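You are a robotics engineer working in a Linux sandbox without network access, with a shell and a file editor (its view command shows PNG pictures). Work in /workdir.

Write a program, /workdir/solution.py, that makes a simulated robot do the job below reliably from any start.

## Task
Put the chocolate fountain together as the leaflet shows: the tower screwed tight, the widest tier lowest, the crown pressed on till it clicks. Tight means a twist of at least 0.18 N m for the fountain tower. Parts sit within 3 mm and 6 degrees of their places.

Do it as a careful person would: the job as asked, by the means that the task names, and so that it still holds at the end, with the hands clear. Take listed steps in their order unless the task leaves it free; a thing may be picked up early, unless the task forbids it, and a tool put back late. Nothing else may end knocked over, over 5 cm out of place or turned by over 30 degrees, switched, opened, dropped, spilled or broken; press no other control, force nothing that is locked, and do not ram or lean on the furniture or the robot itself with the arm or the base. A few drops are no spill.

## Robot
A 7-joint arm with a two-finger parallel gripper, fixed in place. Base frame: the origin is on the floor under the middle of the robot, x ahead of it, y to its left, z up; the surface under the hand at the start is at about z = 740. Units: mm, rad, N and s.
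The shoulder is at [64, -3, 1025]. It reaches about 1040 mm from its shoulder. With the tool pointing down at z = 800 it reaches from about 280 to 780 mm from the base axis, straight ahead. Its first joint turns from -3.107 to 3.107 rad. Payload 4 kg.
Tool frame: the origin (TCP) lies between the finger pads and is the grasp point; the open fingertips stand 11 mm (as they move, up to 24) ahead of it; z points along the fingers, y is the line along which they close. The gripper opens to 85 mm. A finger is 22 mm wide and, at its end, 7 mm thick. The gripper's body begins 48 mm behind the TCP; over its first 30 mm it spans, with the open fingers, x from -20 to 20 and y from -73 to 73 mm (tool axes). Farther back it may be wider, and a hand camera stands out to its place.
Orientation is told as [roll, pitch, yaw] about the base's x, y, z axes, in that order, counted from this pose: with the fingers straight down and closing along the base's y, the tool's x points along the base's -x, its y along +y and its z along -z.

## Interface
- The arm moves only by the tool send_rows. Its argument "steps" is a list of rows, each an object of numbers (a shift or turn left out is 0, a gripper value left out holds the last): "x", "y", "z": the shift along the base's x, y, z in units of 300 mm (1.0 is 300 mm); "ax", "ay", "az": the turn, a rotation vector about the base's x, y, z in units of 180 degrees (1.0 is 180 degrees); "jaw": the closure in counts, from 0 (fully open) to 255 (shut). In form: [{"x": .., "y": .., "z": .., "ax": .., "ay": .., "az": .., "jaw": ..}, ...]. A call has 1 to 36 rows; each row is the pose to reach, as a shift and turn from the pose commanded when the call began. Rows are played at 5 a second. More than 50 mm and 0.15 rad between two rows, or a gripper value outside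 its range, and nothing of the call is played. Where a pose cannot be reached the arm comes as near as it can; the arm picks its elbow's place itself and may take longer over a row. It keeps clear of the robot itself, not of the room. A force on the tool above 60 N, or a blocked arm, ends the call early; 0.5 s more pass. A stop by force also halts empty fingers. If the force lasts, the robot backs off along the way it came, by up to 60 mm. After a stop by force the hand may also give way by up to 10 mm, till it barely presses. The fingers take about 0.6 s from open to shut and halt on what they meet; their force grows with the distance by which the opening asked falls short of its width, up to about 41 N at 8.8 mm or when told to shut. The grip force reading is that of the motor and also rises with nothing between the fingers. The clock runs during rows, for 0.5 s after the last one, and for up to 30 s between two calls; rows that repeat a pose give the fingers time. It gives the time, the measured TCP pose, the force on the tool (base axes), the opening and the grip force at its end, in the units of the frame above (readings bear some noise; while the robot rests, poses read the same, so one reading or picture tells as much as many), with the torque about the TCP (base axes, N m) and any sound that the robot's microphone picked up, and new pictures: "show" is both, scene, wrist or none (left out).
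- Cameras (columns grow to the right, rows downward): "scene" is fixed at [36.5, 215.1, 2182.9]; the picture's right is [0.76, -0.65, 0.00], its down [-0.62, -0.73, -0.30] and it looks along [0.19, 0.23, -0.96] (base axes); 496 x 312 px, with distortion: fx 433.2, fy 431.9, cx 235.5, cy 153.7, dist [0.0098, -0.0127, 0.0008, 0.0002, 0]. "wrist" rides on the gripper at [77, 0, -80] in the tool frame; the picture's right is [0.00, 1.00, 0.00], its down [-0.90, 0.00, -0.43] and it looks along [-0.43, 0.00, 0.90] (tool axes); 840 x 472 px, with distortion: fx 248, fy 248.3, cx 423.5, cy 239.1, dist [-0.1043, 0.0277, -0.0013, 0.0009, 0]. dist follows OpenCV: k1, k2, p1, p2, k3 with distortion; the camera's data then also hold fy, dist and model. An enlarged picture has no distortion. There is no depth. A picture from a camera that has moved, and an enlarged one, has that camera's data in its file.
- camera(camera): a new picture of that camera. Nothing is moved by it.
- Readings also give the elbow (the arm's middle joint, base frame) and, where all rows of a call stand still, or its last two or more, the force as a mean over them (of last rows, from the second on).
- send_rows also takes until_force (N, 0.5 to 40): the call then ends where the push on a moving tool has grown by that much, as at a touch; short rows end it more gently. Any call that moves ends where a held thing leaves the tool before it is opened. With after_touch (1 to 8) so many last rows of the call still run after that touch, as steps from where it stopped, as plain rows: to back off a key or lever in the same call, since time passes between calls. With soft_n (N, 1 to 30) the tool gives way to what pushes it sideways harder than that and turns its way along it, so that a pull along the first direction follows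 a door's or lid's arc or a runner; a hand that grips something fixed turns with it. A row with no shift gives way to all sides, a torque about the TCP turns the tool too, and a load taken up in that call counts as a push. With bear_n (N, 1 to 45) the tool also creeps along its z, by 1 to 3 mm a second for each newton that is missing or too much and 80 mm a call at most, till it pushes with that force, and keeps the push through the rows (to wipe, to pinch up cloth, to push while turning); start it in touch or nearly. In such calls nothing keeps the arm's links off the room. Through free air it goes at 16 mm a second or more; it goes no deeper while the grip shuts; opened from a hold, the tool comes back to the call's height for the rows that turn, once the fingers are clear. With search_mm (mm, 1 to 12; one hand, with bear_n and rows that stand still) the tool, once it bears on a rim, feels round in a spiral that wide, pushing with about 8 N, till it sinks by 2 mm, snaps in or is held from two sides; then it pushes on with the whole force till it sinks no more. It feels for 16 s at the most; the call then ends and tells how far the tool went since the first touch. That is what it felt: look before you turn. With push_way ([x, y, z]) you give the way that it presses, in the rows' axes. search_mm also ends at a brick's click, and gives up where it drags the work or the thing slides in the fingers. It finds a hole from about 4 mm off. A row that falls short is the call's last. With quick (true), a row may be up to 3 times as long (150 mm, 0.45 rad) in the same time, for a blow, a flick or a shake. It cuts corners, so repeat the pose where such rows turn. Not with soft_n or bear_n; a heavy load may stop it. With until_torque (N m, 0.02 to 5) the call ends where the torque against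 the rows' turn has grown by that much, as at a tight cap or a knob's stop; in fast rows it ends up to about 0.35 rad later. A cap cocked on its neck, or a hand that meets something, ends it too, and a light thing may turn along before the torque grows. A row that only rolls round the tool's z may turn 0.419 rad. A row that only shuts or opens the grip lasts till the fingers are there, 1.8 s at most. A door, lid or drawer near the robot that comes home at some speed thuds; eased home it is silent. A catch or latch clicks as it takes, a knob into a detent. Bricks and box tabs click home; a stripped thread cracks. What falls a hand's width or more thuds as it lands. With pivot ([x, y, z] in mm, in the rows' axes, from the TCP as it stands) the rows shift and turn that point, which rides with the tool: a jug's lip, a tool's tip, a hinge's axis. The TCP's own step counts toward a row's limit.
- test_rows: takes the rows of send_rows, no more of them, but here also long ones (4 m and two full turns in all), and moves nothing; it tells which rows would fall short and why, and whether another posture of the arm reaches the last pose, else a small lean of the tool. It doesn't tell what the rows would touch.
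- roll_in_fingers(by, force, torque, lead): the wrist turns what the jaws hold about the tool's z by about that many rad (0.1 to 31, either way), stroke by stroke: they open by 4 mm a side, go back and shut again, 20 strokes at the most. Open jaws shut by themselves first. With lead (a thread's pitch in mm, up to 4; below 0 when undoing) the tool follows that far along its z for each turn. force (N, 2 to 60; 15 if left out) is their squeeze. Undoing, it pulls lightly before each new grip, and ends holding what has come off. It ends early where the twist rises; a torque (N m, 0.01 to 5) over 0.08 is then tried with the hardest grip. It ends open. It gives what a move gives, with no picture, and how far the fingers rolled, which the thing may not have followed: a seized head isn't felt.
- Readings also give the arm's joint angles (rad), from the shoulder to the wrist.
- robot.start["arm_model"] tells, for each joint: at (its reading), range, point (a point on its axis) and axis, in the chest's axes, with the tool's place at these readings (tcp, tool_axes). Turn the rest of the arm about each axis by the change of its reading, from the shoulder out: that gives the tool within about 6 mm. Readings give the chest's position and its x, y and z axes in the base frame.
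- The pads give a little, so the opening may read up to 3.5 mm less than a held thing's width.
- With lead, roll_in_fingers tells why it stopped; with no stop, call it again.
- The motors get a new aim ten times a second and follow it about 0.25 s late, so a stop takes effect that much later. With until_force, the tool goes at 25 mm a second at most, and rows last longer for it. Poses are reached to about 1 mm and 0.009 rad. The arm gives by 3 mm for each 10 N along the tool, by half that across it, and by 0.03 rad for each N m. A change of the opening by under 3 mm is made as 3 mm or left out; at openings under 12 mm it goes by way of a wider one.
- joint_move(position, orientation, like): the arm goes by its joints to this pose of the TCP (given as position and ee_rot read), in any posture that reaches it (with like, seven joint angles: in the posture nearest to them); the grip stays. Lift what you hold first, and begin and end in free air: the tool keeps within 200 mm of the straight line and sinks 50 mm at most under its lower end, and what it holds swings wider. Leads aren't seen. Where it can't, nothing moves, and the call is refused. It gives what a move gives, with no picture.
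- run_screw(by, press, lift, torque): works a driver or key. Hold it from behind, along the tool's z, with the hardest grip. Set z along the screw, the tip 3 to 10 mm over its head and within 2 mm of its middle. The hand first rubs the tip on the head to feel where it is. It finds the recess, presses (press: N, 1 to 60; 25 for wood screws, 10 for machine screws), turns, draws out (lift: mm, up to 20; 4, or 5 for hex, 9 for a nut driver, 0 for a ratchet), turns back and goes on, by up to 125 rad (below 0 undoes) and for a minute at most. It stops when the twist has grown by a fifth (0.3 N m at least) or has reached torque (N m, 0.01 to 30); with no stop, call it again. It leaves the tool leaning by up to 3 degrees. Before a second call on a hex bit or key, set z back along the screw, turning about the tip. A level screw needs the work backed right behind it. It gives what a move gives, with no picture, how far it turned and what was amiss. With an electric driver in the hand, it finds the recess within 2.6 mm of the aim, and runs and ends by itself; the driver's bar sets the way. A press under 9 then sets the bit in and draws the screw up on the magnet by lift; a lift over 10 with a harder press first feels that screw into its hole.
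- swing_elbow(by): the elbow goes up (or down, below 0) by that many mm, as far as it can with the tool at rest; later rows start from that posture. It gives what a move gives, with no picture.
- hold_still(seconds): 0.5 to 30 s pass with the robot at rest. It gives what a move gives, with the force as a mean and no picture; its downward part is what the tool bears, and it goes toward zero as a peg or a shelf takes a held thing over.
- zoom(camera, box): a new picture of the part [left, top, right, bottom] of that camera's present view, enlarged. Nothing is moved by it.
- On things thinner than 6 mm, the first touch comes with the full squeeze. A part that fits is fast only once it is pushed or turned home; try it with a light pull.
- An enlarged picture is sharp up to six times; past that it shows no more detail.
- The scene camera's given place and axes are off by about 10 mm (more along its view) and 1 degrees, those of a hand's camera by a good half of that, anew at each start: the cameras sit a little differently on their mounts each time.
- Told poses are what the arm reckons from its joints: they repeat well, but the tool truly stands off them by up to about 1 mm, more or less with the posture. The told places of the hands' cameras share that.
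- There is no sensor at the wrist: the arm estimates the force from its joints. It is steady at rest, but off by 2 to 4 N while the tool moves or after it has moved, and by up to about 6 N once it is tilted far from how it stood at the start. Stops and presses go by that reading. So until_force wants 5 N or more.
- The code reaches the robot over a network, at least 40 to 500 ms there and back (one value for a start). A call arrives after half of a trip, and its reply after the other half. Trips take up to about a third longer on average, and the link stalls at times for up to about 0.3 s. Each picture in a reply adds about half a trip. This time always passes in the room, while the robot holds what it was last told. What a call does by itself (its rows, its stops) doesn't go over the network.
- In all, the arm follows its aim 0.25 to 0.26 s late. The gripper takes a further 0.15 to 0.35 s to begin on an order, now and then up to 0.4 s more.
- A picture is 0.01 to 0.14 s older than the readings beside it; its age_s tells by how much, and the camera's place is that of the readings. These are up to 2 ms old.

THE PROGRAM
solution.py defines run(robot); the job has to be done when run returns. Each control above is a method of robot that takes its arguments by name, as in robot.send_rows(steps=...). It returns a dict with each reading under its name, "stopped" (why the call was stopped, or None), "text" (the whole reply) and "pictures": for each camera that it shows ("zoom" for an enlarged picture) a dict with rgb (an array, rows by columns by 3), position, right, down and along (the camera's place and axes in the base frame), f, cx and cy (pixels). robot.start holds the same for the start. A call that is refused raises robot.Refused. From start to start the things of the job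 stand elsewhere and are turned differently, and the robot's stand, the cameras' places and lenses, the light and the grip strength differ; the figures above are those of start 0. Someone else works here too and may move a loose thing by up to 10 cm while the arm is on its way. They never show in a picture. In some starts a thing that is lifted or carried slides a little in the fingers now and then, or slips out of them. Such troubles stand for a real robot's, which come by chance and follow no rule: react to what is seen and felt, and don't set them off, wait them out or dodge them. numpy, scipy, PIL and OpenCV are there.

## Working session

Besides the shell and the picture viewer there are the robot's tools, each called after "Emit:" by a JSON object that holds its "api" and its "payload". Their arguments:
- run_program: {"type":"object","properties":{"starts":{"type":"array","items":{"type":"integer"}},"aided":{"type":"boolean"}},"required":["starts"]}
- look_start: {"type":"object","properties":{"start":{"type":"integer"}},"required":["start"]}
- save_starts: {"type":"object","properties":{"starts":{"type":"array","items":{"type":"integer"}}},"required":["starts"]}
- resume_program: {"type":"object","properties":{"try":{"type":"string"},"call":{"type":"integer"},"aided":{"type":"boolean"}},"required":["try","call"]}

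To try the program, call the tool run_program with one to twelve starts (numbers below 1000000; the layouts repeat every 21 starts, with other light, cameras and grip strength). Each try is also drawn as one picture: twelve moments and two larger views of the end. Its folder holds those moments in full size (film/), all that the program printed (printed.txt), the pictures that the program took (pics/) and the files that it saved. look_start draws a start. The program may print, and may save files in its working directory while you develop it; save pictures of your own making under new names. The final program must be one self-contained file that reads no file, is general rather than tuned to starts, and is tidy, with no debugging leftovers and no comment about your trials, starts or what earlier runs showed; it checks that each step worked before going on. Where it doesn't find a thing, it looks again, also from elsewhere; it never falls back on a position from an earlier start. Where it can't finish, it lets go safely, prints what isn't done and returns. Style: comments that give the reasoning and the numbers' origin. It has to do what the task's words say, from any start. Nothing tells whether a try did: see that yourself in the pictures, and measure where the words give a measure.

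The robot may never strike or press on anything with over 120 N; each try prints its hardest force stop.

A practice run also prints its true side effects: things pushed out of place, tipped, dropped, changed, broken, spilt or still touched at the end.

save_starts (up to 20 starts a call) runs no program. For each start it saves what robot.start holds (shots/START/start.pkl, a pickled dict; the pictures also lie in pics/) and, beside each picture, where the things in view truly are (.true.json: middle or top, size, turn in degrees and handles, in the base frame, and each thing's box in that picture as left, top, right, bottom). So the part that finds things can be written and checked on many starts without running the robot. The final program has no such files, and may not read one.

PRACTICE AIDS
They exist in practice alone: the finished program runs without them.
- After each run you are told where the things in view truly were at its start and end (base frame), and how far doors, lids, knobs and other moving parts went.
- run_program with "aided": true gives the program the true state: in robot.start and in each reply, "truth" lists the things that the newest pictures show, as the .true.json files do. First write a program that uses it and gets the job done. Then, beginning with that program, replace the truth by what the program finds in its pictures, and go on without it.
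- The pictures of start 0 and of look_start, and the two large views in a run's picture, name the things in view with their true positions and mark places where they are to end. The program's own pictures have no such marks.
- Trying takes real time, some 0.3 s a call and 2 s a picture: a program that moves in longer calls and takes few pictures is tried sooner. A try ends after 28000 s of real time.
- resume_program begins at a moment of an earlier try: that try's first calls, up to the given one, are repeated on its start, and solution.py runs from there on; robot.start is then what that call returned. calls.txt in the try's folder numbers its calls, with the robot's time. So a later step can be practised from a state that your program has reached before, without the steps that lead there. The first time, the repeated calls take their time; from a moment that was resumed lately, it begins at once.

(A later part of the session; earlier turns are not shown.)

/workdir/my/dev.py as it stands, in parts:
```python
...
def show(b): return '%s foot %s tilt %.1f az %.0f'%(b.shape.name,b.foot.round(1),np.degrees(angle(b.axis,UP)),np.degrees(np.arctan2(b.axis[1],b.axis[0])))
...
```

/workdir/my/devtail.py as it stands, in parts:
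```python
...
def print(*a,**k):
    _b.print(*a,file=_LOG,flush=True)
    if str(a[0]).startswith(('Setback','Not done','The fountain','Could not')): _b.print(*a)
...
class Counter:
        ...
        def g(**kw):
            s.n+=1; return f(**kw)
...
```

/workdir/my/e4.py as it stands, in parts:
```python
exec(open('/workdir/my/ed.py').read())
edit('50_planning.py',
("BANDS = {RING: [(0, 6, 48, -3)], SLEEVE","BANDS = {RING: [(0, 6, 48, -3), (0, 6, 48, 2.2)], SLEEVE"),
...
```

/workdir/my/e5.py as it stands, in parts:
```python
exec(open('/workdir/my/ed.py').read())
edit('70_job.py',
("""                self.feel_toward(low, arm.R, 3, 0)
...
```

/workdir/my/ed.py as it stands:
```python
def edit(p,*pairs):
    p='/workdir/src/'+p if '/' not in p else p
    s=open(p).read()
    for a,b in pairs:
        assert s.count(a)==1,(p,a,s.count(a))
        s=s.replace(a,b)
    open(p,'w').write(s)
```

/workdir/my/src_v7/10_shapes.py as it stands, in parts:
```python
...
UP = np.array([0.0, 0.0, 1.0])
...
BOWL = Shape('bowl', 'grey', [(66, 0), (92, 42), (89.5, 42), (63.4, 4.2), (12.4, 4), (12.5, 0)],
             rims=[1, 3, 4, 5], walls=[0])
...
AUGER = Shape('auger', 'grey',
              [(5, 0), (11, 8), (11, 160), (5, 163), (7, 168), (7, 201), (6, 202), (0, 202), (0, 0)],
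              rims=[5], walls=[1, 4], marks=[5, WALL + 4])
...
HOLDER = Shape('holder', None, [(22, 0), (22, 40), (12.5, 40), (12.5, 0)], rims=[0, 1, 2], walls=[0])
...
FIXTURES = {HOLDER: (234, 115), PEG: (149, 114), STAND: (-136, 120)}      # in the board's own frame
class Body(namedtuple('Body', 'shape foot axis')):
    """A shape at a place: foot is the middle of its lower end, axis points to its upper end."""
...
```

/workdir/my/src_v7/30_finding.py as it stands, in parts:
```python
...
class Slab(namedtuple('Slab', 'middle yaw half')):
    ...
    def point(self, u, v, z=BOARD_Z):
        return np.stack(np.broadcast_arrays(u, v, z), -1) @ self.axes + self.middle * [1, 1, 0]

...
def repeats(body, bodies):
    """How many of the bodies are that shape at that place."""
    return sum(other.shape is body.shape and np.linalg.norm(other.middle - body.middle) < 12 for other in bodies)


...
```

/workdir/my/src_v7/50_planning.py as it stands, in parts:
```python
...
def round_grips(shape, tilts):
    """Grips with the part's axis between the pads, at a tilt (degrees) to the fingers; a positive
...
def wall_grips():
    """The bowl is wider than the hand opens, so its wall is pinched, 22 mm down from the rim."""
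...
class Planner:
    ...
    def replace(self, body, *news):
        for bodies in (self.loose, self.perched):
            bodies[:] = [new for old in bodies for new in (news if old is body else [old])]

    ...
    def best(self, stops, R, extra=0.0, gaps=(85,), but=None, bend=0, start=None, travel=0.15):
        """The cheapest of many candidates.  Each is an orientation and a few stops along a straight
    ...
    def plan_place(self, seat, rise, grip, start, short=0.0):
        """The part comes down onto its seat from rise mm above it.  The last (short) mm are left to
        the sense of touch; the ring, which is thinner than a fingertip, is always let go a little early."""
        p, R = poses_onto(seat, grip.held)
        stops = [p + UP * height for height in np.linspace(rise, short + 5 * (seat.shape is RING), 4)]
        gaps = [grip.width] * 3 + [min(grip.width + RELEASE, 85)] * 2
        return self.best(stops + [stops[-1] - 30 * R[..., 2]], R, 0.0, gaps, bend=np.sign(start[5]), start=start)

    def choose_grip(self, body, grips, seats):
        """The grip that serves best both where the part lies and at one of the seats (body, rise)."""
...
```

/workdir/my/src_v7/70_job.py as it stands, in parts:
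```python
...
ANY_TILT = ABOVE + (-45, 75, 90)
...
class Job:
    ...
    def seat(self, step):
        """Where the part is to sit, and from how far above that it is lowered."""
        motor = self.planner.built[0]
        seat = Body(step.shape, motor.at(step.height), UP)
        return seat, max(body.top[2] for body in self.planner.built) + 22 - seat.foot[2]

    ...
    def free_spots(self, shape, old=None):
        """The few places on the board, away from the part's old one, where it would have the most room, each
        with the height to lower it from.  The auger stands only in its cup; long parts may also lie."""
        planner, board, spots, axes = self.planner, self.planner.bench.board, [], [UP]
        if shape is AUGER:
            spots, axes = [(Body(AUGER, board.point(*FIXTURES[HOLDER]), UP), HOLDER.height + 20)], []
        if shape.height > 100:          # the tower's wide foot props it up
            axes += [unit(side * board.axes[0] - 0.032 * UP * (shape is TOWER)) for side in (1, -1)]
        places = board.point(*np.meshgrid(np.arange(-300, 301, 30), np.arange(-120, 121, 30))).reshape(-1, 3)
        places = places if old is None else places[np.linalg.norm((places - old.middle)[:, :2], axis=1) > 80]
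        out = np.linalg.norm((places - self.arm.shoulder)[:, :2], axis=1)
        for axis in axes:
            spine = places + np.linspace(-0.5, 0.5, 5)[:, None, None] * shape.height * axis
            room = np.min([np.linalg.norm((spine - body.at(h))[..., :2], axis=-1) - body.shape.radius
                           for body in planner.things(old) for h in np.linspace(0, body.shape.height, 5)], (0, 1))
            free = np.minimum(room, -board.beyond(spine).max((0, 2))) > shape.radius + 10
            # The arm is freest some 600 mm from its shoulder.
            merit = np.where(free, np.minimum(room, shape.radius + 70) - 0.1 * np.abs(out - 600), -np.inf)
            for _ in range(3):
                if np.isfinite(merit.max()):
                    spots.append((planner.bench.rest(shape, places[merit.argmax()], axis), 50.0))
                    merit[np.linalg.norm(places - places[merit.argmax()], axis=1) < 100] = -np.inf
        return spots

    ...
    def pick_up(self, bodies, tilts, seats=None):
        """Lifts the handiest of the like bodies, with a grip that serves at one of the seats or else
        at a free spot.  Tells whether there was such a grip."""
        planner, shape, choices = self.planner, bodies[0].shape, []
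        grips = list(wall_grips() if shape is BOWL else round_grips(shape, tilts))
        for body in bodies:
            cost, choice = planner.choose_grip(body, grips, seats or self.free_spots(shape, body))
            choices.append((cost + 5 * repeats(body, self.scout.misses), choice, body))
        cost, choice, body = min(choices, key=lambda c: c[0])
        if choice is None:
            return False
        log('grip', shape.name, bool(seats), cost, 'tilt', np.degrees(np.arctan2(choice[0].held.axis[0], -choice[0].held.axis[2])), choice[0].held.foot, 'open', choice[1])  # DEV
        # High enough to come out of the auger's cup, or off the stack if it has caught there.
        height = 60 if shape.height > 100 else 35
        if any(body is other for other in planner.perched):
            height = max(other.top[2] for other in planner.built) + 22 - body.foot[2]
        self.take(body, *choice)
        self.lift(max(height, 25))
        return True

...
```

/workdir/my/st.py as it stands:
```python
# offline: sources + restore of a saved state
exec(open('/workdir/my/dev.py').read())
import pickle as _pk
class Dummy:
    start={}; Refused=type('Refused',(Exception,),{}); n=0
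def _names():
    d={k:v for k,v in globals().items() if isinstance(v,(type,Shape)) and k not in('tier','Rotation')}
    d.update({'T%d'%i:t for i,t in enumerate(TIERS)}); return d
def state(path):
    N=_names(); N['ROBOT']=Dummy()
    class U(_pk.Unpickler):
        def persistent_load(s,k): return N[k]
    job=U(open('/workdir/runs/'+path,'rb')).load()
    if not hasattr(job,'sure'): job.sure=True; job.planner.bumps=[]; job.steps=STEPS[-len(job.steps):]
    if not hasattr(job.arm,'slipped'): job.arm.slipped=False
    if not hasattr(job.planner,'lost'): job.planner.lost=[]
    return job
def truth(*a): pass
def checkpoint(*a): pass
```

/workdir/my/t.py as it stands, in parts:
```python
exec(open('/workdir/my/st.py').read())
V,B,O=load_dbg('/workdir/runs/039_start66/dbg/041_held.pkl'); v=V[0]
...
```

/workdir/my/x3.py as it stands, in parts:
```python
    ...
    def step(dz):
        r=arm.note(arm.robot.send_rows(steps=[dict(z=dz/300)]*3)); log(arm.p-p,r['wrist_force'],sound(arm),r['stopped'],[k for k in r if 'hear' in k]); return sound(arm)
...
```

```bash
cd /workdir; cat src/30_finding.py
```

```text
# ------------------------------------------------------------ finding the board and the parts

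class Slab(namedtuple('Slab', 'middle yaw half')):
    """The board, or the table's front part: u runs along it, v across and away from the robot."""

    @property
    def axes(self):
        return np.array([heading(self.yaw), heading(self.yaw + np.pi / 2), UP])

    def point(self, u, v, z=BOARD_Z):
        return np.stack(np.broadcast_arrays(u, v, z), -1) @ self.axes + self.middle * [1, 1, 0]

    def local(self, points):
        return (points - self.middle * [1, 1, 0]) @ self.axes.T

    def beyond(self, points):
        """How far the points are outside its ends and its sides."""
        return np.abs(self.local(points)[..., :2]) - self.half

    def outline(self, z):
        """Points along its edges at that height, and their tangents."""
        corners = self.point(*(self.half * [(-1, -1), (1, -1), (1, 1), (-1, 1), (-1, -1)]).T, z)
        points = np.linspace(corners[:-1], corners[1:], 400)
        return points.reshape(-1, 3), unit(np.gradient(points, axis=0)).reshape(-1, 3)


class Bench(namedtuple('Bench', 'table board leaflet')):
    """What stays put.  The leaflet is given by its lower edge, from which it leans back."""

    def fixtures(self):
        return [Body(shape, self.board.point(*place), UP) for shape, place in FIXTURES.items()]

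    def floor(self, points):
        return np.where(self.board.beyond(points).max(-1) < 0, BOARD_Z, TABLE_Z)

    def to_floor(self, points):
        """Signed distance to the board or the table under it."""
        out = np.concatenate([self.board.beyond(points), points[..., 2:] - BOARD_Z], -1)
        box = np.linalg.norm(np.maximum(out, 0), axis=-1) + np.minimum(out.max(-1), 0)
        return np.minimum(box, points[..., 2] - TABLE_Z)

    def to_leaflet(self, points):
        """It leans back by some 35 degrees; 25 leaves room for error."""
        u, v, z = np.moveaxis(self.leaflet.local(points), -1, 0)
        return np.maximum(np.abs(u) - self.leaflet.half[0], 0.42 * (z - TABLE_Z) - 0.91 * v)

    def off_table(self, points, margin):
        """Which points are not on the bare table top by that margin, but on the leaflet or past an edge."""
        u, v, _ = np.moveaxis(self.table.local(points), -1, 0)
        inside = np.minimum(self.table.half[0] - np.abs(u), self.table.half[1] + 200 - np.abs(v - 200))
        return np.minimum(inside, self.to_leaflet(points)) < margin

    def rest(self, shape, middle, axis):
        """The body with its middle over that place, let down till it touches."""
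        body = Body(shape, middle - axis * shape.height / 2, axis)
        skin = body.skin()
        return body._replace(foot=body.foot + UP * (self.floor(skin) - skin[:, 2]).max())


def rise_across(views, points, measure):
    """For rows of points on the table: how a measure of the colour rises from row to row, as the
    mean along the row.  Steps are clipped, so that a few things lying across count for little."""
    total = count = 0
    for view in views:
        seen = cv2.remap(view.log, view.pixel(points).astype(np.float32), None, cv2.INTER_LINEAR,
                         borderValue=(np.nan,) * 3) @ measure
        rise = np.clip(np.pad(seen[4:] - seen[:-4], ((2, 2), (0, 0))), -0.12, 0.12)
        total, count = total + np.nansum(rise, 1), count + np.isfinite(rise).sum(1)
    return total / np.maximum(count, points.shape[1] / 2)


def find_table(views, near, yaws, reach):
    """The table's front edge and its two ends: there warm wood meets grey floor or wall.  Gives
    how clear they are, and the table's front part (as deep as parts may lie)."""
    shifts, warmth, best = np.arange(-reach, reach, reach / 60)[:, None], np.array([1, 0, -1]), (-1, None)
    for yaw in yaws:
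        frame = Slab(near, yaw, None)
        front = rise_across(views, frame.point(np.arange(-400, 400, 6), shifts - TABLE_HALF[1], TABLE_Z), warmth)
        v = shifts[front.argmax(), 0]
        along = v + np.arange(10, 400, 6) - TABLE_HALF[1]
        ends = [rise_across(views, frame.point(side * (TABLE_HALF[0] - shifts), along, TABLE_Z), warmth)
                for side in (-1, 1)]
        left, right = [shifts[end.argmax(), 0] for end in ends]
        merit = (2 * front.max() + ends[0].max() + ends[1].max()) / 4
        if merit > best[0]:
            best = merit, Slab(frame.point((left - right) / 2, v), yaw, TABLE_HALF - [(left + right) / 2, 0])
    return best


def find_board(views, table):
    """The board lies about midway along the table's front, nearly square to it; it casts a thin shadow."""
    shifts, light, best = np.arange(-35, 35, 1.0)[:, None], np.ones(3) / 3, (-1, None)
    start = table.point(0, BOARD_HALF[1] + 30 - table.half[1])
    for yaw in table.yaw + np.radians(np.arange(-4, 4.1, 0.25)):
        frame, place, merit = Slab(start, yaw, BOARD_HALF), [], 0
        for k, rows in enumerate((lambda a, b: frame.point(a, b), lambda a, b: frame.point(b, a))):
            along, clear = np.arange(5 - BOARD_HALF[1 - k], BOARD_HALF[1 - k], 3), 0
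            for side in (-1, 1):
                points = rows(shifts + side * BOARD_HALF[k], along)
                inside = table.beyond(points)[..., k].max(1) < -8
                clear = clear + np.where(inside, -side * rise_across(views, points, light), -1)
            place.append(shifts[clear.argmax(), 0])
            merit += clear.max() * BOARD_HALF[1 - k]
        if merit > best[0]:
            best = merit, Slab(frame.point(*place), yaw, BOARD_HALF)
    return best[1]


def colour_maps(view, board):
    """How red, blue, grey or dark each pixel is beside the board, which cancels the colour cast."""
    grid = board.point(*np.meshgrid(np.arange(-390, 400, 15), np.arange(-160, 170, 15))).reshape(-1, 3)
    x, y = view.pixel(grid[view.shows(grid)]).astype(int).T
    d = view.log - np.median(view.log[y, x] if len(x) > 50 else view.log.reshape(-1, 3), 0)
    red, blue, light = d[..., 0] - d[..., 1], d[..., 2] - d[..., :2].mean(2), d.mean(2)
    around = cv2.resize(cv2.medianBlur(np.clip(128 + 60 * light[::8, ::8], 0, 255).astype(np.uint8), 19),
                        light.shape[::-1]) / 60 - 128 / 60
    red, blue, grey, dark = np.clip(np.float32([red / 0.12 - 1, blue / 0.15 - 4, blue / 0.12 - 0.4,
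                                                (around - light) / 0.35 - 0.4]), 0, 1)
    return dict(red=red, blue=blue, grey=grey * (1 - blue), dark=dark * (1 - red))


def find_leaflet(views, table, board):
    """The leaflet's lower edge: the front of a grey patch behind the board that is wider than any part."""
    v, u = np.meshgrid(np.arange(-30, 430, 4), np.arange(15 - table.half[0], table.half[0] - 15, 4))
    points = table.point(u, v, TABLE_Z)
    seen = np.array([cv2.remap(colour_maps(view, board)['grey'], view.pixel(points).astype(np.float32), None,
                               cv2.INTER_LINEAR, borderValue=np.nan) for view in views])
    grey = np.nansum(seen, 0) > 0.5 * np.isfinite(seen).sum(0) - 0.01          # unseen counts as grey
    grey &= board.local(points)[..., 1] > BOARD_HALF[1]
    grey = cv2.morphologyEx(cv2.morphologyEx(grey.astype(np.uint8), cv2.MORPH_CLOSE, np.ones((3, 3))), cv2.MORPH_OPEN,
                            cv2.getStructuringElement(cv2.MORPH_ELLIPSE, (15, 15)))
    front = points[np.arange(len(u)), np.where(grey.any(1), grey.argmax(1), -1)]
    best = None, None
    for i, j in itertools.combinations(range(0, len(front), 6), 2):
        edge = Slab(front[i], np.arctan2(*(front[j] - front[i])[1::-1]), None)
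        off = edge.local(front)[:, 1]
        on = (np.abs(off) < 5) & (table.local(front)[:, 1] < table.half[1])
        merit = on.sum() - 3 * (off < -10).sum()
        if on.any() and (best[0] is None or merit > best[0]):
            low, high = edge.local(front[on])[[0, -1], 0]
            best = merit, Slab(edge.point((low + high) / 2, 0), edge.yaw, np.array([(high - low) / 2 + 25, 0]))
    return best[1] or Slab(table.point(0, table.half[1]), table.yaw, table.half)


def repeats(body, bodies):
    """How many of the bodies are that shape at that place."""
    return sum(other.shape is body.shape and np.linalg.norm(other.middle - body.middle) < 12 for other in bodies)


def resting_poses(shape, bench, things):
    """Middles and axes of all the ways in which a part may lie on the table or lean on the things.
    Let down at each place and in each direction, it stays where no small turn brings it lower."""
    step, table = min(7.0, shape.size / 6), bench.table
    pad = int(shape.size / step) + 2
    u, v = [np.arange(-half - pad * step, half + pad * step, step) for half in table.half]
    places = table.point(u[:, None], v)
    ground = (4 * bench.floor(places)).astype(np.int16)         # heights in quarters of a mm, to save memory
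    for skin in (body.skin(step / 2) for body in things):
        cells = np.round((table.local(skin)[:, :2] - [u[0], v[0]]) / step).astype(int)
        np.maximum.at(ground, tuple(np.clip(cells, 0, np.array(ground.shape) - 1).T), (4 * skin[:, 2]).astype(np.int16))
    n = int(shape.size / 4.5) + 1          # steps to a right angle, each moving the far edge by 7 mm
    tilt, azimuth = np.mgrid[:n + 1 if shape in (RING, SLEEVE) else 2 * n + 1, :4 * n] * np.pi / (2 * n)
    axes = heading(azimuth) * np.sin(tilt)[..., None] + UP * np.cos(tilt)[..., None]
    places = places[pad:-pad, pad:-pad]
    heights = np.zeros(axes.shape[:2] + places.shape[:2], np.int16)
    skin = Body(shape, -UP * shape.height / 2, UP).skin(step)
    for k in np.ndindex(axes.shape[:2]):
        points = skin @ turn_onto(UP, axes[k]).T @ table.axes.T
        points = points[points[:, 2].argsort()]
        # Only the underside counts, and one point of it for every other cell is enough.
        points = points[np.unique(np.round(points[:, :2] / (2 * step)) @ [1, 1000], return_index=True)[1]]
        for i, j, z in np.round(points * [1 / step, 1 / step, 4] + [pad, pad, 0]).astype(int).tolist():
            np.maximum(heights[k], ground[i:i + len(places), j:j + places.shape[1]] - z, out=heights[k])
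    stable = heights < minimum_filter(heights, (3, 3, 1, 1), mode=['nearest', 'wrap', 'nearest', 'nearest']) + 2
    stable[np.abs(axes[:, 0, 2]) > 0.9999, 1:] = False       # straight up or down, the azimuth makes no difference
    t, a, i, j = np.nonzero(stable)
    return np.c_[places[i, j, :2], heights[stable] / 4], axes[t, a]


class Search:
    """Looks for parts in a set of views.  Colour proposes places, edges decide; what has been
    found is painted out, so that it isn't taken for something else."""

    def __init__(self, views, bench, known=(), misses=()):
        self.views, self.bench, self.board, self.known, self.misses = views, bench, bench.board, [], misses
        self.colours = [colour_maps(view, bench.board) for view in views]
        for view, maps in zip(views, self.colours):
            # Floor, wall and leaflet are grey or dark as well.
            below = view.on_level(np.moveaxis(np.indices(view.rgb.shape[:2])[::-1], 0, -1), TABLE_Z)
            off = bench.off_table(below, 4)
            maps['grey'][off] = maps['dark'][off] = np.nan
        for body in known:
            self.paint_out(body)

    def paint_out(self, body):
        self.known.append(body)
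        for view, maps in zip(self.views, self.colours):
            hull = cv2.convexHull(np.clip(view.pixel(body.skin()), -2000, 2000).astype(np.int32))
            for colour in maps.values():
                cv2.fillConvexPoly(colour, hull, np.nan)

    def share(self, colour, points):
        """For sets of points: the mean of that colour over those that show."""
        total = count = 0
        for view, maps in zip(self.views, self.colours):
            value = cv2.remap(maps[colour], view.pixel(points).astype(np.float32), None,
                              cv2.INTER_NEAREST, borderValue=np.nan)
            total, count = total + np.nansum(value, 1), count + np.isfinite(value).sum(1)
        return total / np.maximum(count, 0.6 * points.shape[1])

    def seeds(self, shape, axes, number):
        """The places and axes where the part's colour fills its outline best, and not its surroundings."""
        u, v = np.meshgrid(np.arange(-460, 461, 7.0), np.arange(-215, 331, 7.0))
        places, merits = self.board.point(u, v).reshape(-1, 3), []
        places[:, 2] = self.bench.floor(places)
        for axis in axes:
            body = Body(shape, -axis * shape.height / 2, axis)
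            lift, colour = -UP * body.lowest(), shape.colour
            skin, out = body.skin(), heading(np.arange(16) * np.pi / 8)
            inside = skin[np.linspace(0, len(skin) - 1, 24).astype(int)]
            around = skin[(skin @ out.T).argmax(0)] + 9 * out
            if shape is TOWER and abs(axis[2]) > 0.9:
                # Upright steel mirrors the board; only the bore stands out.
                colour, inside, around = 'dark', UP * shape.height / 2 + 7 * out, UP * shape.height / 2 + 22 * out
            elif shape.height > 100 and abs(axis[2]) < 0.9:
                # Lying steel mirrors the board too, save along its middle line.
                inside = np.outer(np.linspace(-0.45, 0.45, 16) * shape.height, axis)
                around = np.vstack([inside[::2] + side * (shape.radius + 8) * np.cross(UP, axis) for side in (1, -1)])
            merit = self.share(colour, places[:, None] + lift + inside[::4])
            some = merit > 0.3
            merit[some] = (self.share(colour, places[some, None] + lift + inside)
                           - 0.7 * self.share(colour, places[some, None] + lift + around)) if some.any() else 0
            merits.append(merit * some)
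        merits = np.array(merits)
        for _ in range(number):
            k, i = np.unravel_index(merits.argmax(), merits.shape)
            if merits[k, i] < 0.25:
                return
            merits[:, np.linalg.norm(places - places[i], axis=1) < 0.7 * shape.radius + 6] = 0
            yield places[i], axes[k]

    def variants(self, shape, place, axis):
        """The ways in which the part may rest there; over the board's edge it leans outward."""
        if abs(axis[2]) < 0.9:
            axes = [sign * turn(UP * a) @ (axis * (1 - UP)) + UP * pitch for sign in (1, -1) for a in (-0.07, 0, 0.07)
                    for pitch in (-0.1, -0.03, 0.04)]
            return [self.bench.rest(shape, place, unit(a)) for a in axes]
        bodies = [self.bench.rest(shape, place, axis)]
        if shape.height > 100:
            return bodies
        if shape is RING:
            bodies.append(bodies[0]._replace(foot=bodies[0].foot + 8 * UP))        # on its stand
        outward = self.board.axes[:2] * np.sign(self.board.local(place)[:2, None])
        outward = list(outward[self.board.beyond(place) > -20])
        for out in outward + [unit(a + b) for a, b in itertools.combinations(outward, 2)]:
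            bodies += [self.bench.rest(shape, place, turn_onto(UP, unit(UP + s * out)) @ axis)
                       for s in (0.15, 0.3, 0.45, 0.65) if s < 16 / shape.radius]
        return bodies

    def recall(self, bodies):
        """Those of the bodies that are still seen at their places, or whose places don't show."""
        kept = []
        for body in bodies:
            others = self.known + [other for other in bodies if other is not body]
            seen = fit(body, self.views, others, slack=(2, 2, 1), lean=0.03)
            if seen.shown < 0.5 or seen.merit > 0.35:
                kept.append(body if seen.shown < 0.5 else seen.body)
        for body in kept:
            self.paint_out(body)
        return kept

    def fits_near(self, bodies, reach):
        """Slides each body in the views that show most of it, and fits the two that match best."""
        tries = []
        for body in bodies:
            slid = [slide(body, view, reach, self.known) for view in self.views
                    if len(view.edges_of(body, self.known)[0]) > 0.5 * len(body.outline(view.eye)[0])]
            tries += sorted(slid, key=lambda t: -t[0])[:1]
        return [fit(body, self.views, self.known, slack=(10, 10, 3), lean=0.1)
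                for _, body in sorted(tries, key=lambda t: -t[0])[:2]]

    def find(self, shape, axes, number=1, least=0.45, thorough=False):
        """The best fits of that shape, so many at most, and none with less than the least merit.
        It is looked for with those axes and then, if thorough, in any pose at all."""
        fits, seeds = [], list(self.seeds(shape, axes, 5 + 2 * number))
        if shape is AUGER:          # so slender a thing may not stand out by its colour
            seeds.append((self.board.point(*FIXTURES[HOLDER]), UP))
        for place, axis in seeds:
            fits += self.fits_near(self.variants(shape, place, axis), 10 + shape.size / 10)
        if shape.height > 100 and fits:
            # A lying tube matches anywhere along its line and either way round; its ends have to decide.
            body = max(fits, key=lambda f: f.match).body
            for sign in (1, -1) if abs(body.axis[2]) < 0.9 else ():
                fits += self.fits_near([other for other in self.variants(shape, body.middle, body.axis)
                                        if sign * other.axis @ body.axis > 0], 70)
            fits.append(best_fit(max(fits, key=self.merit).body, self.views, self.known, (5, 5, 3), 0.04, tries=8))
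        # The more poses are tried, the better the best chance match is; so an odd pose needs a higher merit.
        fits = [self.tinted(seen) for seen in fits]
        found = self.keep([seen for seen in fits if self.merit(seen) > least + 0.13], number, self.stands_apart)
        if thorough and len(found) < number:
            odd = [seen for seen in map(self.tinted, self.rummage(shape)) if self.merit(seen) > least + 0.13]
            found += self.keep(odd, number - len(found), self.is_free)
        return found + self.keep([seen for seen in fits if seen.merit > least], number - len(found), self.stands_apart)

    def keep(self, fits, number, possible):
        """The best of the possible fits, so many at most; they are known from then on."""
        found = []
        for seen in sorted(fits, key=lambda f: -self.merit(f)):
            if len(found) < number and possible(seen.body):
                sunk = max(-self.bench.to_floor(seen.body.skin()).min(), 0)
                found.append(seen._replace(body=seen.body._replace(foot=seen.body.foot + sunk * UP)))
                self.paint_out(found[-1].body)
        return found

    def strange_edges(self, view, shrink):
        """The view's edge maps without the edges of what is known, and how far each of their pixels sees."""
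        maps = view.edge_maps(shrink)
        explained, depth = np.zeros(maps.shape, bool), np.full(maps.shape[1:], np.inf, np.float32)
        last = np.array(depth.shape[::-1]) - 1
        for points, tangents, *_ in ([body.outline(view.eye, 400) for body in self.known]
                                     + [self.board.outline(BOARD_Z), self.bench.table.outline(TABLE_Z)]):
            uv = view.pixel(points)
            x, y = np.clip(uv / shrink, 0, last).astype(int).T
            explained[(direction_bins(view.pixel(points + tangents) - uv) + 4) % 8, y, x] = True
        for skin in (body.skin(2.5) for body in self.known):
            x, y = np.clip(view.pixel(skin) / shrink, 0, last).astype(int).T
            np.minimum.at(depth, (y, x), np.linalg.norm(skin - view.eye, axis=1))
        below = view.on_level(shrink * np.moveaxis(np.indices(depth.shape)[::-1], 0, -1), TABLE_Z)
        depth[self.bench.off_table(below, 14) | ~view.shows(below.reshape(-1, 3), 2 * shrink).reshape(depth.shape)] = 0
        explained = maximum_filter(explained, 3, mode=['wrap', 'nearest', 'nearest'])
        return maximum_filter(maps * ~explained, (1, 3, 3)), depth

    def support(self, shape, middles, axes, view, count=32):
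        """For many poses at once: the strange edges along the outline, and the share of it that is in sight."""
        shrink = int(np.clip(round(view.scale(self.board.point(0, 0)) * min(3.0, shape.size / 12)), 1, 8))
        maps, depth = self.strange_edges(view, shrink)
        # The outline depends only on the angle from which the axis is seen.
        body, outlines, sums = Body(shape, -UP * shape.height / 2, UP), [], []
        for a in np.linspace(0.06, np.pi - 0.06, 25):
            points, tangents, _ = body.outline(450 * np.array([np.sin(a), 0, np.cos(a)]))
            some = np.linspace(0, len(points) - 1, count).astype(int)
            outlines.append(np.vstack([points[some], points[some] + tangents[some]]))
        outlines = np.float32(outlines)
        for k in range(0, len(axes), 4000):
            middle, axis = (np.float32(x @ view.axes.T) for x in (middles[k:k + 4000] - view.eye, axes[k:k + 4000]))
            aspect = np.arccos(np.clip(-(axis * unit(middle)).sum(1), -1, 1))
            side = np.float32(unit(np.cross(middle, axis)))
            frame = np.stack([np.cross(side, axis), side, axis], 1)
            c = middle[:, None] + outlines[np.round(aspect * 24 / np.pi).astype(int)] @ frame
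            uv = np.float32(view.f) * c[..., :2] / np.maximum(c[..., 2:], 1) + np.float32(view.centre)
            x, y = np.clip(uv[:, :count] / shrink, 0, np.array(depth.shape[::-1]) - 1).astype(int).transpose(2, 0, 1)
            seen = np.linalg.norm(c[:, :count], axis=-1) < depth[y, x] + 8
            edges = maps[(direction_bins(uv[:, count:] - uv[:, :count]) + 4) % 8, y, x]
            sums.append(np.c_[(edges * seen).mean(1), seen.mean(1)])
        return np.vstack(sums)

    def rummage(self, shape):
        """A part that has fallen may lie any way and against anything.  So all its resting poses
        are held against the edges that nothing else accounts for, and the best are fitted."""
        middles, axes = resting_poses(shape, self.bench, self.known)
        log('  rummage', shape.name, len(axes))  # DEV
        sums, fits = np.zeros((len(axes), 2)), []
        for view in self.views:
            sums += self.support(shape, middles, axes, view)
            hopeful = sums[:, 0] >= 0.3 * (sums[:, 1] - 0.25)       # a real outline has a mean edge of about 0.4
            middles, axes, sums = middles[hopeful], axes[hopeful], sums[hopeful]
        merit = sums[:, 0] / (sums[:, 1] + 1)
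        self.cands = middles, axes, merit.copy()  # DEV
        for _ in range(10):
            i = merit.argmax()
            body = Body(shape, middles[i] - axes[i] * shape.height / 2, axes[i])
            self.last = merit[i]  # DEV
            merit[(np.linalg.norm(middles - middles[i], axis=1) < 15) & (axes @ axes[i] > 0.95)] = 0
            views = sorted(self.views, key=lambda view: -len(view.edges_of(body, self.known)[0]))[:4]
            fits.append(best_fit(body, views, self.known, (5, 5, 5), 0.1, tries=4))
            self.scores = getattr(self, 'scores', []) + [self.last]  # DEV
        return fits

    def tinted(self, seen):
        """Wood grain has edges too, but not the part's colour; so a fit without that counts for less."""
        factor = 0.8 + 0.2 * min(self.share(seen.body.shape.colour, seen.body.skin()[None])[0] / 0.3, 1)
        return seen._replace(match=factor * seen.match, marks=factor * seen.marks)

    def merit(self, seen):
        """What was not there on a closer look yields to other finds, but isn't ruled out."""
        return seen.merit if not repeats(seen.body, self.misses) else 0.3 * seen.merit

    def is_free(self, body):
        """Whether the body is over the table and runs through nothing known."""
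        skin, table = body.skin(), self.bench.table
        on_table = (table.beyond(body.middle)[0] < 5 and table.local(body.middle)[1] > 5 - table.half[1]
                    and self.bench.to_leaflet(body.middle) > 0)
        return on_table and self.bench.to_floor(skin).min() > -5 and all(
            np.mean(other.distance(skin) < -1.5) < 0.06 and np.linalg.norm(body.middle - other.middle) > 10
            for other in self.known)

    def stands_apart(self, body):
        """Whether it also rests on the board or the table, and is not nested in anything."""
        skin = body.skin()
        return self.is_free(body) and self.bench.to_floor(skin).min() < 12 and all(
            np.linalg.norm(body.middle - other.middle) > 0.7 * (body.shape.radius + other.shape.radius)
            and np.mean(other.distance(skin) < -0.7) < 0.04 for other in self.known)
```

```bash
cd /workdir; cat > my/t_aug.py <<'EOF'
exec(open('/workdir/my/st.py').read())
import sys,glob,time
for path in ['043_start84/state_214.pkl','043_start84/state_232.pkl','043_start84/state_247.pkl']+[p[len('/workdir/runs/'):] for p in sorted(glob.glob('/workdir/runs/043_start90/state_*.pkl'))]:
    job=state(path)
    if job.steps[0].shape is not AUGER or not job.sure: continue
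    pl=job.planner
    bs=[b for b in pl.loose if b.shape is AUGER]
    if not bs or abs(bs[0].axis[2])>0.5: continue
    b=bs[0]; step=job.steps[0]
    grips=[g for g in round_grips(AUGER,step.tilts) if g.width==14]
    t=time.time()
    c,ch=pl.choose_grip(b,grips,[job.seat(step)])
    print(path,show(b),'head:',c,ch and ch[0].held.foot,'%.1fs'%(time.time()-t))
    spots=job.free_spots(AUGER,b)
    for s in spots:
        c,ch=pl.choose_grip(b,list(round_grips(AUGER,ANY_TILT)),[s])
        old=pl.loose[:]; pl.replace(b,s[0])
        c2,ch2=pl.choose_grip(s[0],grips,[job.seat(step)])
        pl.loose[:]=old
        print('    spot',show(s[0]),'%.2f'%c,ch and ch[0].held.foot,'then %.2f'%c2)
EOF
python3 my/t_aug.py 2>&1 | head -70; cat my/dev.py
```

```text
043_start84/state_214.pkl auger foot [476.2 444.6 763.1] tilt 89.6 az -167 head: inf None 0.7s
    spot auger foot [521.7 456.  752. ] tilt 0.0 az 0 5.21 [-100.      0.     17.81] then 1.79
    spot auger foot [ 51.1 797.2 763. ] tilt 90.0 az -44 4.83 [-100.      0.     17.81] then inf
    spot auger foot [373.3 440.2 763. ] tilt 90.0 az -44 3.75 [-100.      0.     17.81] then 4.12
    spot auger foot [195.5 656.  763. ] tilt 90.0 az 136 4.28 [-65.     0.    17.81] then inf
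    spot auger foot [517.8 299.  763. ] tilt 90.0 az 136 3.28 [-100.      0.     17.81] then inf
043_start84/state_232.pkl auger foot [517.9 299.3 763. ] tilt 90.0 az 136 head: inf None 0.7s
    spot auger foot [521.7 456.  752. ] tilt 0.0 az 0 4.80 [-100.      0.     17.81] then 1.87
    spot auger foot [ 51.1 797.2 763. ] tilt 90.0 az -44 3.44 [-100.      0.     17.81] then inf
    spot auger foot [195.5 656.  763. ] tilt 90.0 az 136 2.97 [-100.      0.     17.81] then inf
043_start84/state_247.pkl auger foot [517.9 299.  763. ] tilt 90.0 az 136 head: inf None 0.6s
    spot auger foot [521.7 456.  752. ] tilt 0.0 az 0 4.80 [-100.      0.     17.81] then 1.86
    spot auger foot [ 51.1 797.2 763. ] tilt 90.0 az -44 3.46 [-100.      0.     17.81] then inf
    spot auger foot [195.5 656.  763. ] tilt 90.0 az 136 2.98 [-100.      0.     17.81] then inf
043_start90/state_272.pkl auger foot [527.4 465.9 762.7] tilt 87.7 az -165 head: inf None 0.7s
    spot auger foot [542.5 435.2 752. ] tilt 0.0 az 0 4.96 [-100.      0.     17.81] then 1.65
    spot auger foot [ 80.8 788.3 763. ] tilt 90.0 az -46 5.16 [-65.     0.    17.81] then inf
    spot auger foot [393.8 423.2 763. ] tilt 90.0 az -46 3.98 [-65.     0.    17.81] then 3.71
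    spot auger foot [221.6 643.4 763. ] tilt 90.0 az 134 3.86 [-65.     0.    17.81] then inf
    spot auger foot [534.6 278.3 763. ] tilt 90.0 az 134 3.50 [-65.     0.    17.81] then inf
043_start90/state_293.pkl auger foot [535.5 279.1 763. ] tilt 90.0 az 134 head: inf None 0.6s
    spot auger foot [542.5 435.2 752. ] tilt 0.0 az 0 4.58 [-100.      0.     17.81] then 1.85
    spot auger foot [ 80.8 788.3 763. ] tilt 90.0 az -46 3.45 [-100.      0.     17.81] then inf
    spot auger foot [221.6 643.4 763. ] tilt 90.0 az 134 2.82 [-65.     0.    17.81] then inf
043_start90/state_308.pkl auger foot [535.  278.3 763. ] tilt 90.0 az 134 head: inf None 0.7s
    spot auger foot [542.5 435.2 752. ] tilt 0.0 az 0 4.57 [-100.      0.     17.81] then 1.86
    spot auger foot [ 80.8 788.3 763. ] tilt 90.0 az -46 3.44 [-100.      0.     17.81] then inf
    spot auger foot [221.6 643.4 763. ] tilt 90.0 az 134 2.81 [-65.     0.    17.81] then inf
043_start90/state_323.pkl auger foot [535.6 278.1 763. ] tilt 90.0 az 134 head: inf None 0.7s
    spot auger foot [542.5 435.2 752. ] tilt 0.0 az 0 4.58 [-100.      0.     17.81] then 1.86
    spot auger foot [ 80.8 788.3 763. ] tilt 90.0 az -46 3.45 [-100.      0.     17.81] then inf
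    spot auger foot [221.6 643.4 763. ] tilt 90.0 az 134 2.81 [-65.     0.    17.81] then inf
043_start90/state_338.pkl auger foot [534.4 278.6 763. ] tilt 90.0 az 134 head: inf None 0.7s
    spot auger foot [542.5 435.2 752. ] tilt 0.0 az 0 4.56 [-100.      0.     17.81] then 1.89
    spot auger foot [ 80.8 788.3 763. ] tilt 90.0 az -46 3.48 [-100.      0.     17.81] then inf
    spot auger foot [221.6 643.4 763. ] tilt 90.0 az 134 2.80 [-65.     0.    17.81] then inf
043_start90/state_353.pkl auger foot [534.9 278.  763. ] tilt 90.0 az 134 head: inf None 0.7s
    spot auger foot [542.5 435.2 752. ] tilt 0.0 az 0 4.58 [-100.      0.     17.81] then 1.86
    spot auger foot [ 80.8 788.3 763. ] tilt 90.0 az -46 3.44 [-100.      0.     17.81] then inf
    spot auger foot [221.6 643.4 763. ] tilt 90.0 az 134 2.80 [-65.     0.    17.81] then inf
043_start90/state_368.pkl auger foot [535.4 278.2 763. ] tilt 90.0 az 134 head: inf None 0.8s
    spot auger foot [542.5 435.2 752. ] tilt 0.0 az 0 4.59 [-100.      0.     17.81] then 1.86
    spot auger foot [ 80.8 788.3 763. ] tilt 90.0 az -46 3.45 [-100.      0.     17.81] then inf
    spot auger foot [221.6 643.4 763. ] tilt 90.0 az 134 2.81 [-65.     0.    17.81] then inf
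043_start90/state_383.pkl auger foot [534.7 278.2 763. ] tilt 90.0 az 134 head: inf None 0.8s
    spot auger foot [542.5 435.2 752. ] tilt 0.0 az 0 4.58 [-100.      0.     17.81] then 1.86
    spot auger foot [ 80.8 788.3 763. ] tilt 90.0 az -46 3.45 [-100.      0.     17.81] then inf
    spot auger foot [221.6 643.4 763. ] tilt 90.0 az 134 2.81 [-65.     0.    17.81] then inf
043_start90/state_398.pkl auger foot [534.5 278.5 763. ] tilt 90.0 az 134 head: inf None 0.8s
    spot auger foot [542.5 435.2 752. ] tilt 0.0 az 0 4.58 [-100.      0.     17.81] then 1.86
    spot auger foot [ 80.8 788.3 763. ] tilt 90.0 az -46 3.45 [-100.      0.     17.81] then inf
    spot auger foot [221.6 643.4 763. ] tilt 90.0 az 134 2.81 [-65.     0.    17.81] then inf
043_start90/state_413.pkl auger foot [534.5 278.5 763. ] tilt 90.0 az 134 head: inf None 0.7s
    spot auger foot [542.5 435.2 752. ] tilt 0.0 az 0 4.58 [-100.      0.     17.81] then 1.86
    spot auger foot [ 80.8 788.3 763. ] tilt 90.0 az -46 3.46 [-100.      0.     17.81] then inf
    spot auger foot [221.6 643.4 763. ] tilt 90.0 az 134 2.82 [-65.     0.    17.81] then inf
043_start90/state_428.pkl auger foot [535.3 278.2 763. ] tilt 90.0 az 134 head: inf None 0.7s
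    spot auger foot [542.5 435.2 752. ] tilt 0.0 az 0 4.58 [-100.      0.     17.81] then 1.86
    spot auger foot [ 80.8 788.3 763. ] tilt 90.0 az -46 3.44 [-100.      0.     17.81] then inf
    spot auger foot [221.6 643.4 763. ] tilt 90.0 az 134 2.80 [-65.     0.    17.81] then inf
043_start90/state_446.pkl auger foot [534.8 278.4 763. ] tilt 90.0 az 134 head: inf None 0.6s
    spot auger foot [542.5 435.2 752. ] tilt 0.0 az 0 4.54 [-100.      0.     17.81] then 1.87
    spot auger foot [ 80.8 788.3 763. ] tilt 90.0 az -46 3.85 [-100.      0.     17.81] then inf
    spot auger foot [221.6 643.4 763. ] tilt 90.0 az 134 3.21 [-65.     0.    17.81] then inf
# development helpers: loads the sources and draws overlays
import glob,pickle,sys,os,time
for _f in sorted(glob.glob('/workdir/src/*.py')): exec(compile(open(_f).read(),_f,'exec'))
np.set_printoptions(precision=2,suppress=True,linewidth=170)
def draw(view,bodies,others=(),crop=None,col=(0,255,0),im=None):
    im=view.rgb.copy() if im is None else im
    for b in bodies:
        _,uv,_,_=view.edges_of(b,[o for o in list(bodies)+list(others) if o is not b],96)
        for q in uv: cv2.circle(im,tuple(np.round(q*16).astype(int)),10,col,-1,cv2.LINE_AA,4)
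    return im
def sheet(ims,cols,name='my/m.png',sc=1):
    ims=[cv2.resize(i,None,fx=sc,fy=sc,interpolation=cv2.INTER_AREA) if sc!=1 else i for i in ims]
    H=max(i.shape[0] for i in ims);W=max(i.shape[1] for i in ims)
    ims=[cv2.copyMakeBorder(i,0,H-i.shape[0],0,W-i.shape[1],0) for i in ims]
    while len(ims)%cols: ims.append(np.zeros_like(ims[0]))
    cv2.imwrite('/workdir/'+name,np.vstack([np.hstack(ims[i:i+cols]) for i in range(0,len(ims),cols)])[...,::-1])
def label(im,t): im=np.ascontiguousarray(im); cv2.putText(im,t,(4,18),0,.6,(255,255,0),2); return im
def show(b): return '%s foot %s tilt %.1f az %.0f'%(b.shape.name,b.foot.round(1),np.degrees(angle(b.axis,UP)),np.degrees(np.arctan2(b.axis[1],b.axis[0])))
def edge_stats(body,views,others=(),reach=2):
    out={}
    for v in views:
        P,uv,n,lab=v.edges_of(body,others,96)
        if len(uv)<3: continue
        off,st=v.find_steps(uv,n,max(3,int(reach*v.scale(body.middle))))
        d=P-body.foot; rad=unit(d-np.outer(d@body.axis,body.axis))
        G=np.c_[((v.pixel(P+.1*rad)-uv)*n).sum(1),((v.pixel(P+.1*body.axis)-uv)*n).sum(1)]*10
        for l in set(lab): out.setdefault(l,[]).append(np.c_[G,off,st][lab==l])
    for l in sorted(out):
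        A=np.vstack(out[l]); x=np.zeros(2)
        for _ in range(20):
            r=A[:,2]-A[:,:2]@x; w=np.minimum(A[:,3],.2)/(1+(r/1.0)**2); x=np.linalg.solve(A[:,:2].T@(A[:,:2]*w[:,None])+1e-2*np.eye(2),A[:,:2].T@(w*A[:,2]))
        print('   edge',l,body.shape.section[l%100],'-> ',body.shape.section[l%100]+x,'n',len(A),'inl %.2f'%np.mean((abs(r)<1.2)&(A[:,3]>.03)),'str %.2f'%np.median(A[:,3]))
SHAPES={'fountain motor':MOTOR,'fountain bowl':BOWL,'sealing ring':RING,'spiral auger':AUGER,'spacer sleeve':SLEEVE,'fountain tower':TOWER,'fountain crown':CROWN,**{t.name:t for t in TIERS}}
MOUNT0=np.array([8.1,4.45,-5.3,*np.radians([-.11,.28,.1])])
def view_of(z,gap=85,mount=MOUNT0):
    R=np.c_[z['right'],z['down'],z['along']]@CAMERA_AXES; R=Rotation.from_matrix(R).as_matrix()
    return View(z,(np.array(z['position'])-R@CAMERA_AT,R),gap,mount)
def log(*a): print(*[np.round(x,2) if isinstance(x,(float,np.floating,np.ndarray)) else x for x in a])
BY={k.name:k for k in list(SHAPES.values())+list(FIXTURES)}
def load_dbg(f):
    D=pickle.load(open(f,'rb')); B=lambda t:None if t is None else Body(BY[t[0]],t[1],t[2]); V=[]
    for v in D['views']:
        pic=dict(v['pic']); pic['rgb']=cv2.imdecode(pic['rgb'],1); V.append(View(pic,v['tool'],v['gap'],v['mount'])); V[-1].held=B(v['held'])
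    return V,[B(t) for t in D['bodies']],[B(t) for t in D['others']]
def dbg(*a): pass
```

```bash
cd /workdir; cp -r src my/src_v8; cd my; cat > e1.py <<'EOF'
from ed import edit
edit('70_job.py',
("""        with the height to lower it from.  The auger stands only in its cup; long parts may also lie.\"\"\"
        planner, board, spots, axes = self.planner, self.planner.bench.board, [], [UP]
        if shape is AUGER:
            spots, axes = [(Body(AUGER, board.point(*FIXTURES[HOLDER]), UP), HOLDER.height + 20)], []
""","""        with the height to lower it from.  The auger stands only in its cup; long parts may also lie.\"\"\"
        planner, board, spots, axes = self.planner, self.planner.bench.board, [], [UP] * (shape is not AUGER)
        in_cup = Body(AUGER, board.point(*FIXTURES[HOLDER]), UP)
        if shape is AUGER and not (old and repeats(old, [in_cup])):
            spots.append((in_cup, HOLDER.height + 20))
"""),
("""        grips = list(wall_grips() if shape is BOWL else round_grips(shape, tilts))
""","""        grips = list(wall_grips() if shape is BOWL else round_grips(shape, tilts))
        if seats and shape is AUGER:        # only its thin head stands out of the tower
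            grips = [grip for grip in grips if grip.width < 2 * AUGER.radius]
"""))
edit('50_planning.py',
("""        return self.best(stops + [stops[-1] - 30 * R[..., 2]], R, 0.0, gaps, bend=np.sign(start[5]), start=start)
""","""        extra = 6.0 * (seat.shape is AUGER and seat.axis[2] < 0.5)       # lying, its head is hard to get at
        return self.best(stops + [stops[-1] - 30 * R[..., 2]], R, extra, gaps, bend=np.sign(start[5]), start=start)
"""))
EOF
cat ed.py; python3 e1.py; cd ..; grep -n -i -B2 -A60 "DROP auger" runs/043_start85/log.txt | grep -v "TRUTH fountain motor" | cut -c1-170 | head -120
```

```text
def edit(p,*pairs):
    p='/workdir/src/'+p if '/' not in p else p
    s=open(p).read()
    for a,b in pairs:
        assert s.count(a)==1,(p,a,s.count(a))
        s=s.replace(a,b)
    open(p,'w').write(s)
167-  held [-1.7  1.1 -1. ] [ 0.14 -0.95  0.53] y 1.84 0.01 0.81 0.84
168-    [dbg 037 held]
169:DROP auger at [ 433.53  540.78 1088.77] frac 0.36 motor [219.98 473.06 752.  ]
170-  NOTE 505.4 thud None [ 419.8  503.2 1185.9] 24.0
171-LANDED spiral auger [415.0, 426.0, 763.0] [748.0, 778.0] tilt 90
172-Setback: practice drop of the auger.
174-  TRUTH spiral auger [415.0, 426.0, 763.0] [748.0, 778.0] tilt 90 yaw -11.0
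175-== checkpoint 220 auger t=510 real 544
176-stack 0.56 0.77 [-1.66 -0.79 -0.8 ]
177-  rummage auger 1961808
178-  found auger foot [394.  325.  775.3] tilt 93.4 az 79 0.55
179-missing []
180-    [dbg 038 survey]
181-== checkpoint 233 auger t=532 real 638
182-grip auger True 5.49 tilt 90.0 [-135.      0.     17.81] open 40
183-  seen auger foot [400.5 329.3 774.8] tilt 93.6 az 80 moved [ 5.18  4.5  -0.84] 0.52 0.72 1.0
184-    [dbg 039 take]
185-Setback: the auger is no longer where it was.
187-  TRUTH spiral auger [415.0, 426.0, 763.0] [748.0, 778.0] tilt 90 yaw -11.0
188-== checkpoint 240 auger t=574 real 662
189-stack 0.55 0.77 [ 0.09  0.03 -0.88]
190-  rummage auger 1961543
191-  found auger foot [368.6 247.3 768.7] tilt 92.0 az 75 0.49
192-missing []
193-    [dbg 040 survey]
194-== checkpoint 251 auger t=591 real 734
195-grip auger True 4.2 tilt 90.0 [-193.      0.     18.08] open 32
196-  seen auger foot [368.8 246.8 766.2] tilt 90.7 az 75 moved [ 0.27 -0.46 -0.16] 0.33 0.49 0.94
197-    [dbg 041 take]
198-Setback: the auger is no longer where it was.
200-  TRUTH spiral auger [415.0, 426.0, 763.0] [748.0, 778.0] tilt 90 yaw -11.0
201-== checkpoint 257 auger t=630 real 752
202-stack 0.56 0.77 [-0.1  -0.13 -0.91]
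203-  rummage auger 1961036
204-  found auger foot [385.9 288.6 770.1] tilt 90.2 az 78 0.53
205-missing []
206-    [dbg 042 survey]
207-== checkpoint 268 auger t=648 real 892
208-grip auger True 2.75 tilt 75.0 [-187.56    0.     68.33] open 32
209-  seen auger foot [380.5 291.6 771.4] tilt 91.3 az 76 moved [-0.72  1.88 -0.48] 0.35 0.44 1.0
210-    [dbg 043 take]
211-Setback: the auger is no longer where it was.
213-  TRUTH spiral auger [415.0, 426.0, 763.0] [748.0, 778.0] tilt 90 yaw -11.0
214-== checkpoint 274 auger t=687 real 913
215-stack 0.56 0.77 [ 0.15  0.05 -0.88]
216-  rummage auger 1960730
217-  found auger foot [383.7 267.3 769.9] tilt 92.5 az 80 0.56
218-missing []
219-    [dbg 044 survey]
220-== checkpoint 285 auger t=705 real 1019
221-grip auger True 4.38 tilt 90.0 [-193.      0.     18.08] open 32
222-  seen auger foot [379.2 266.6 768.4] tilt 91.3 az 78 moved [-1.05 -1.29  0.6 ] 0.39 0.54 1.0
223-    [dbg 045 take]
224-Setback: the auger is no longer where it was.
226-  TRUTH spiral auger [415.0, 426.0, 763.0] [748.0, 778.0] tilt 90 yaw -11.0
227-== checkpoint 291 auger t=744 real 1036
228-stack 0.57 0.76 [ 0.02 -0.08 -1.01]
229-  rummage auger 1959708
```

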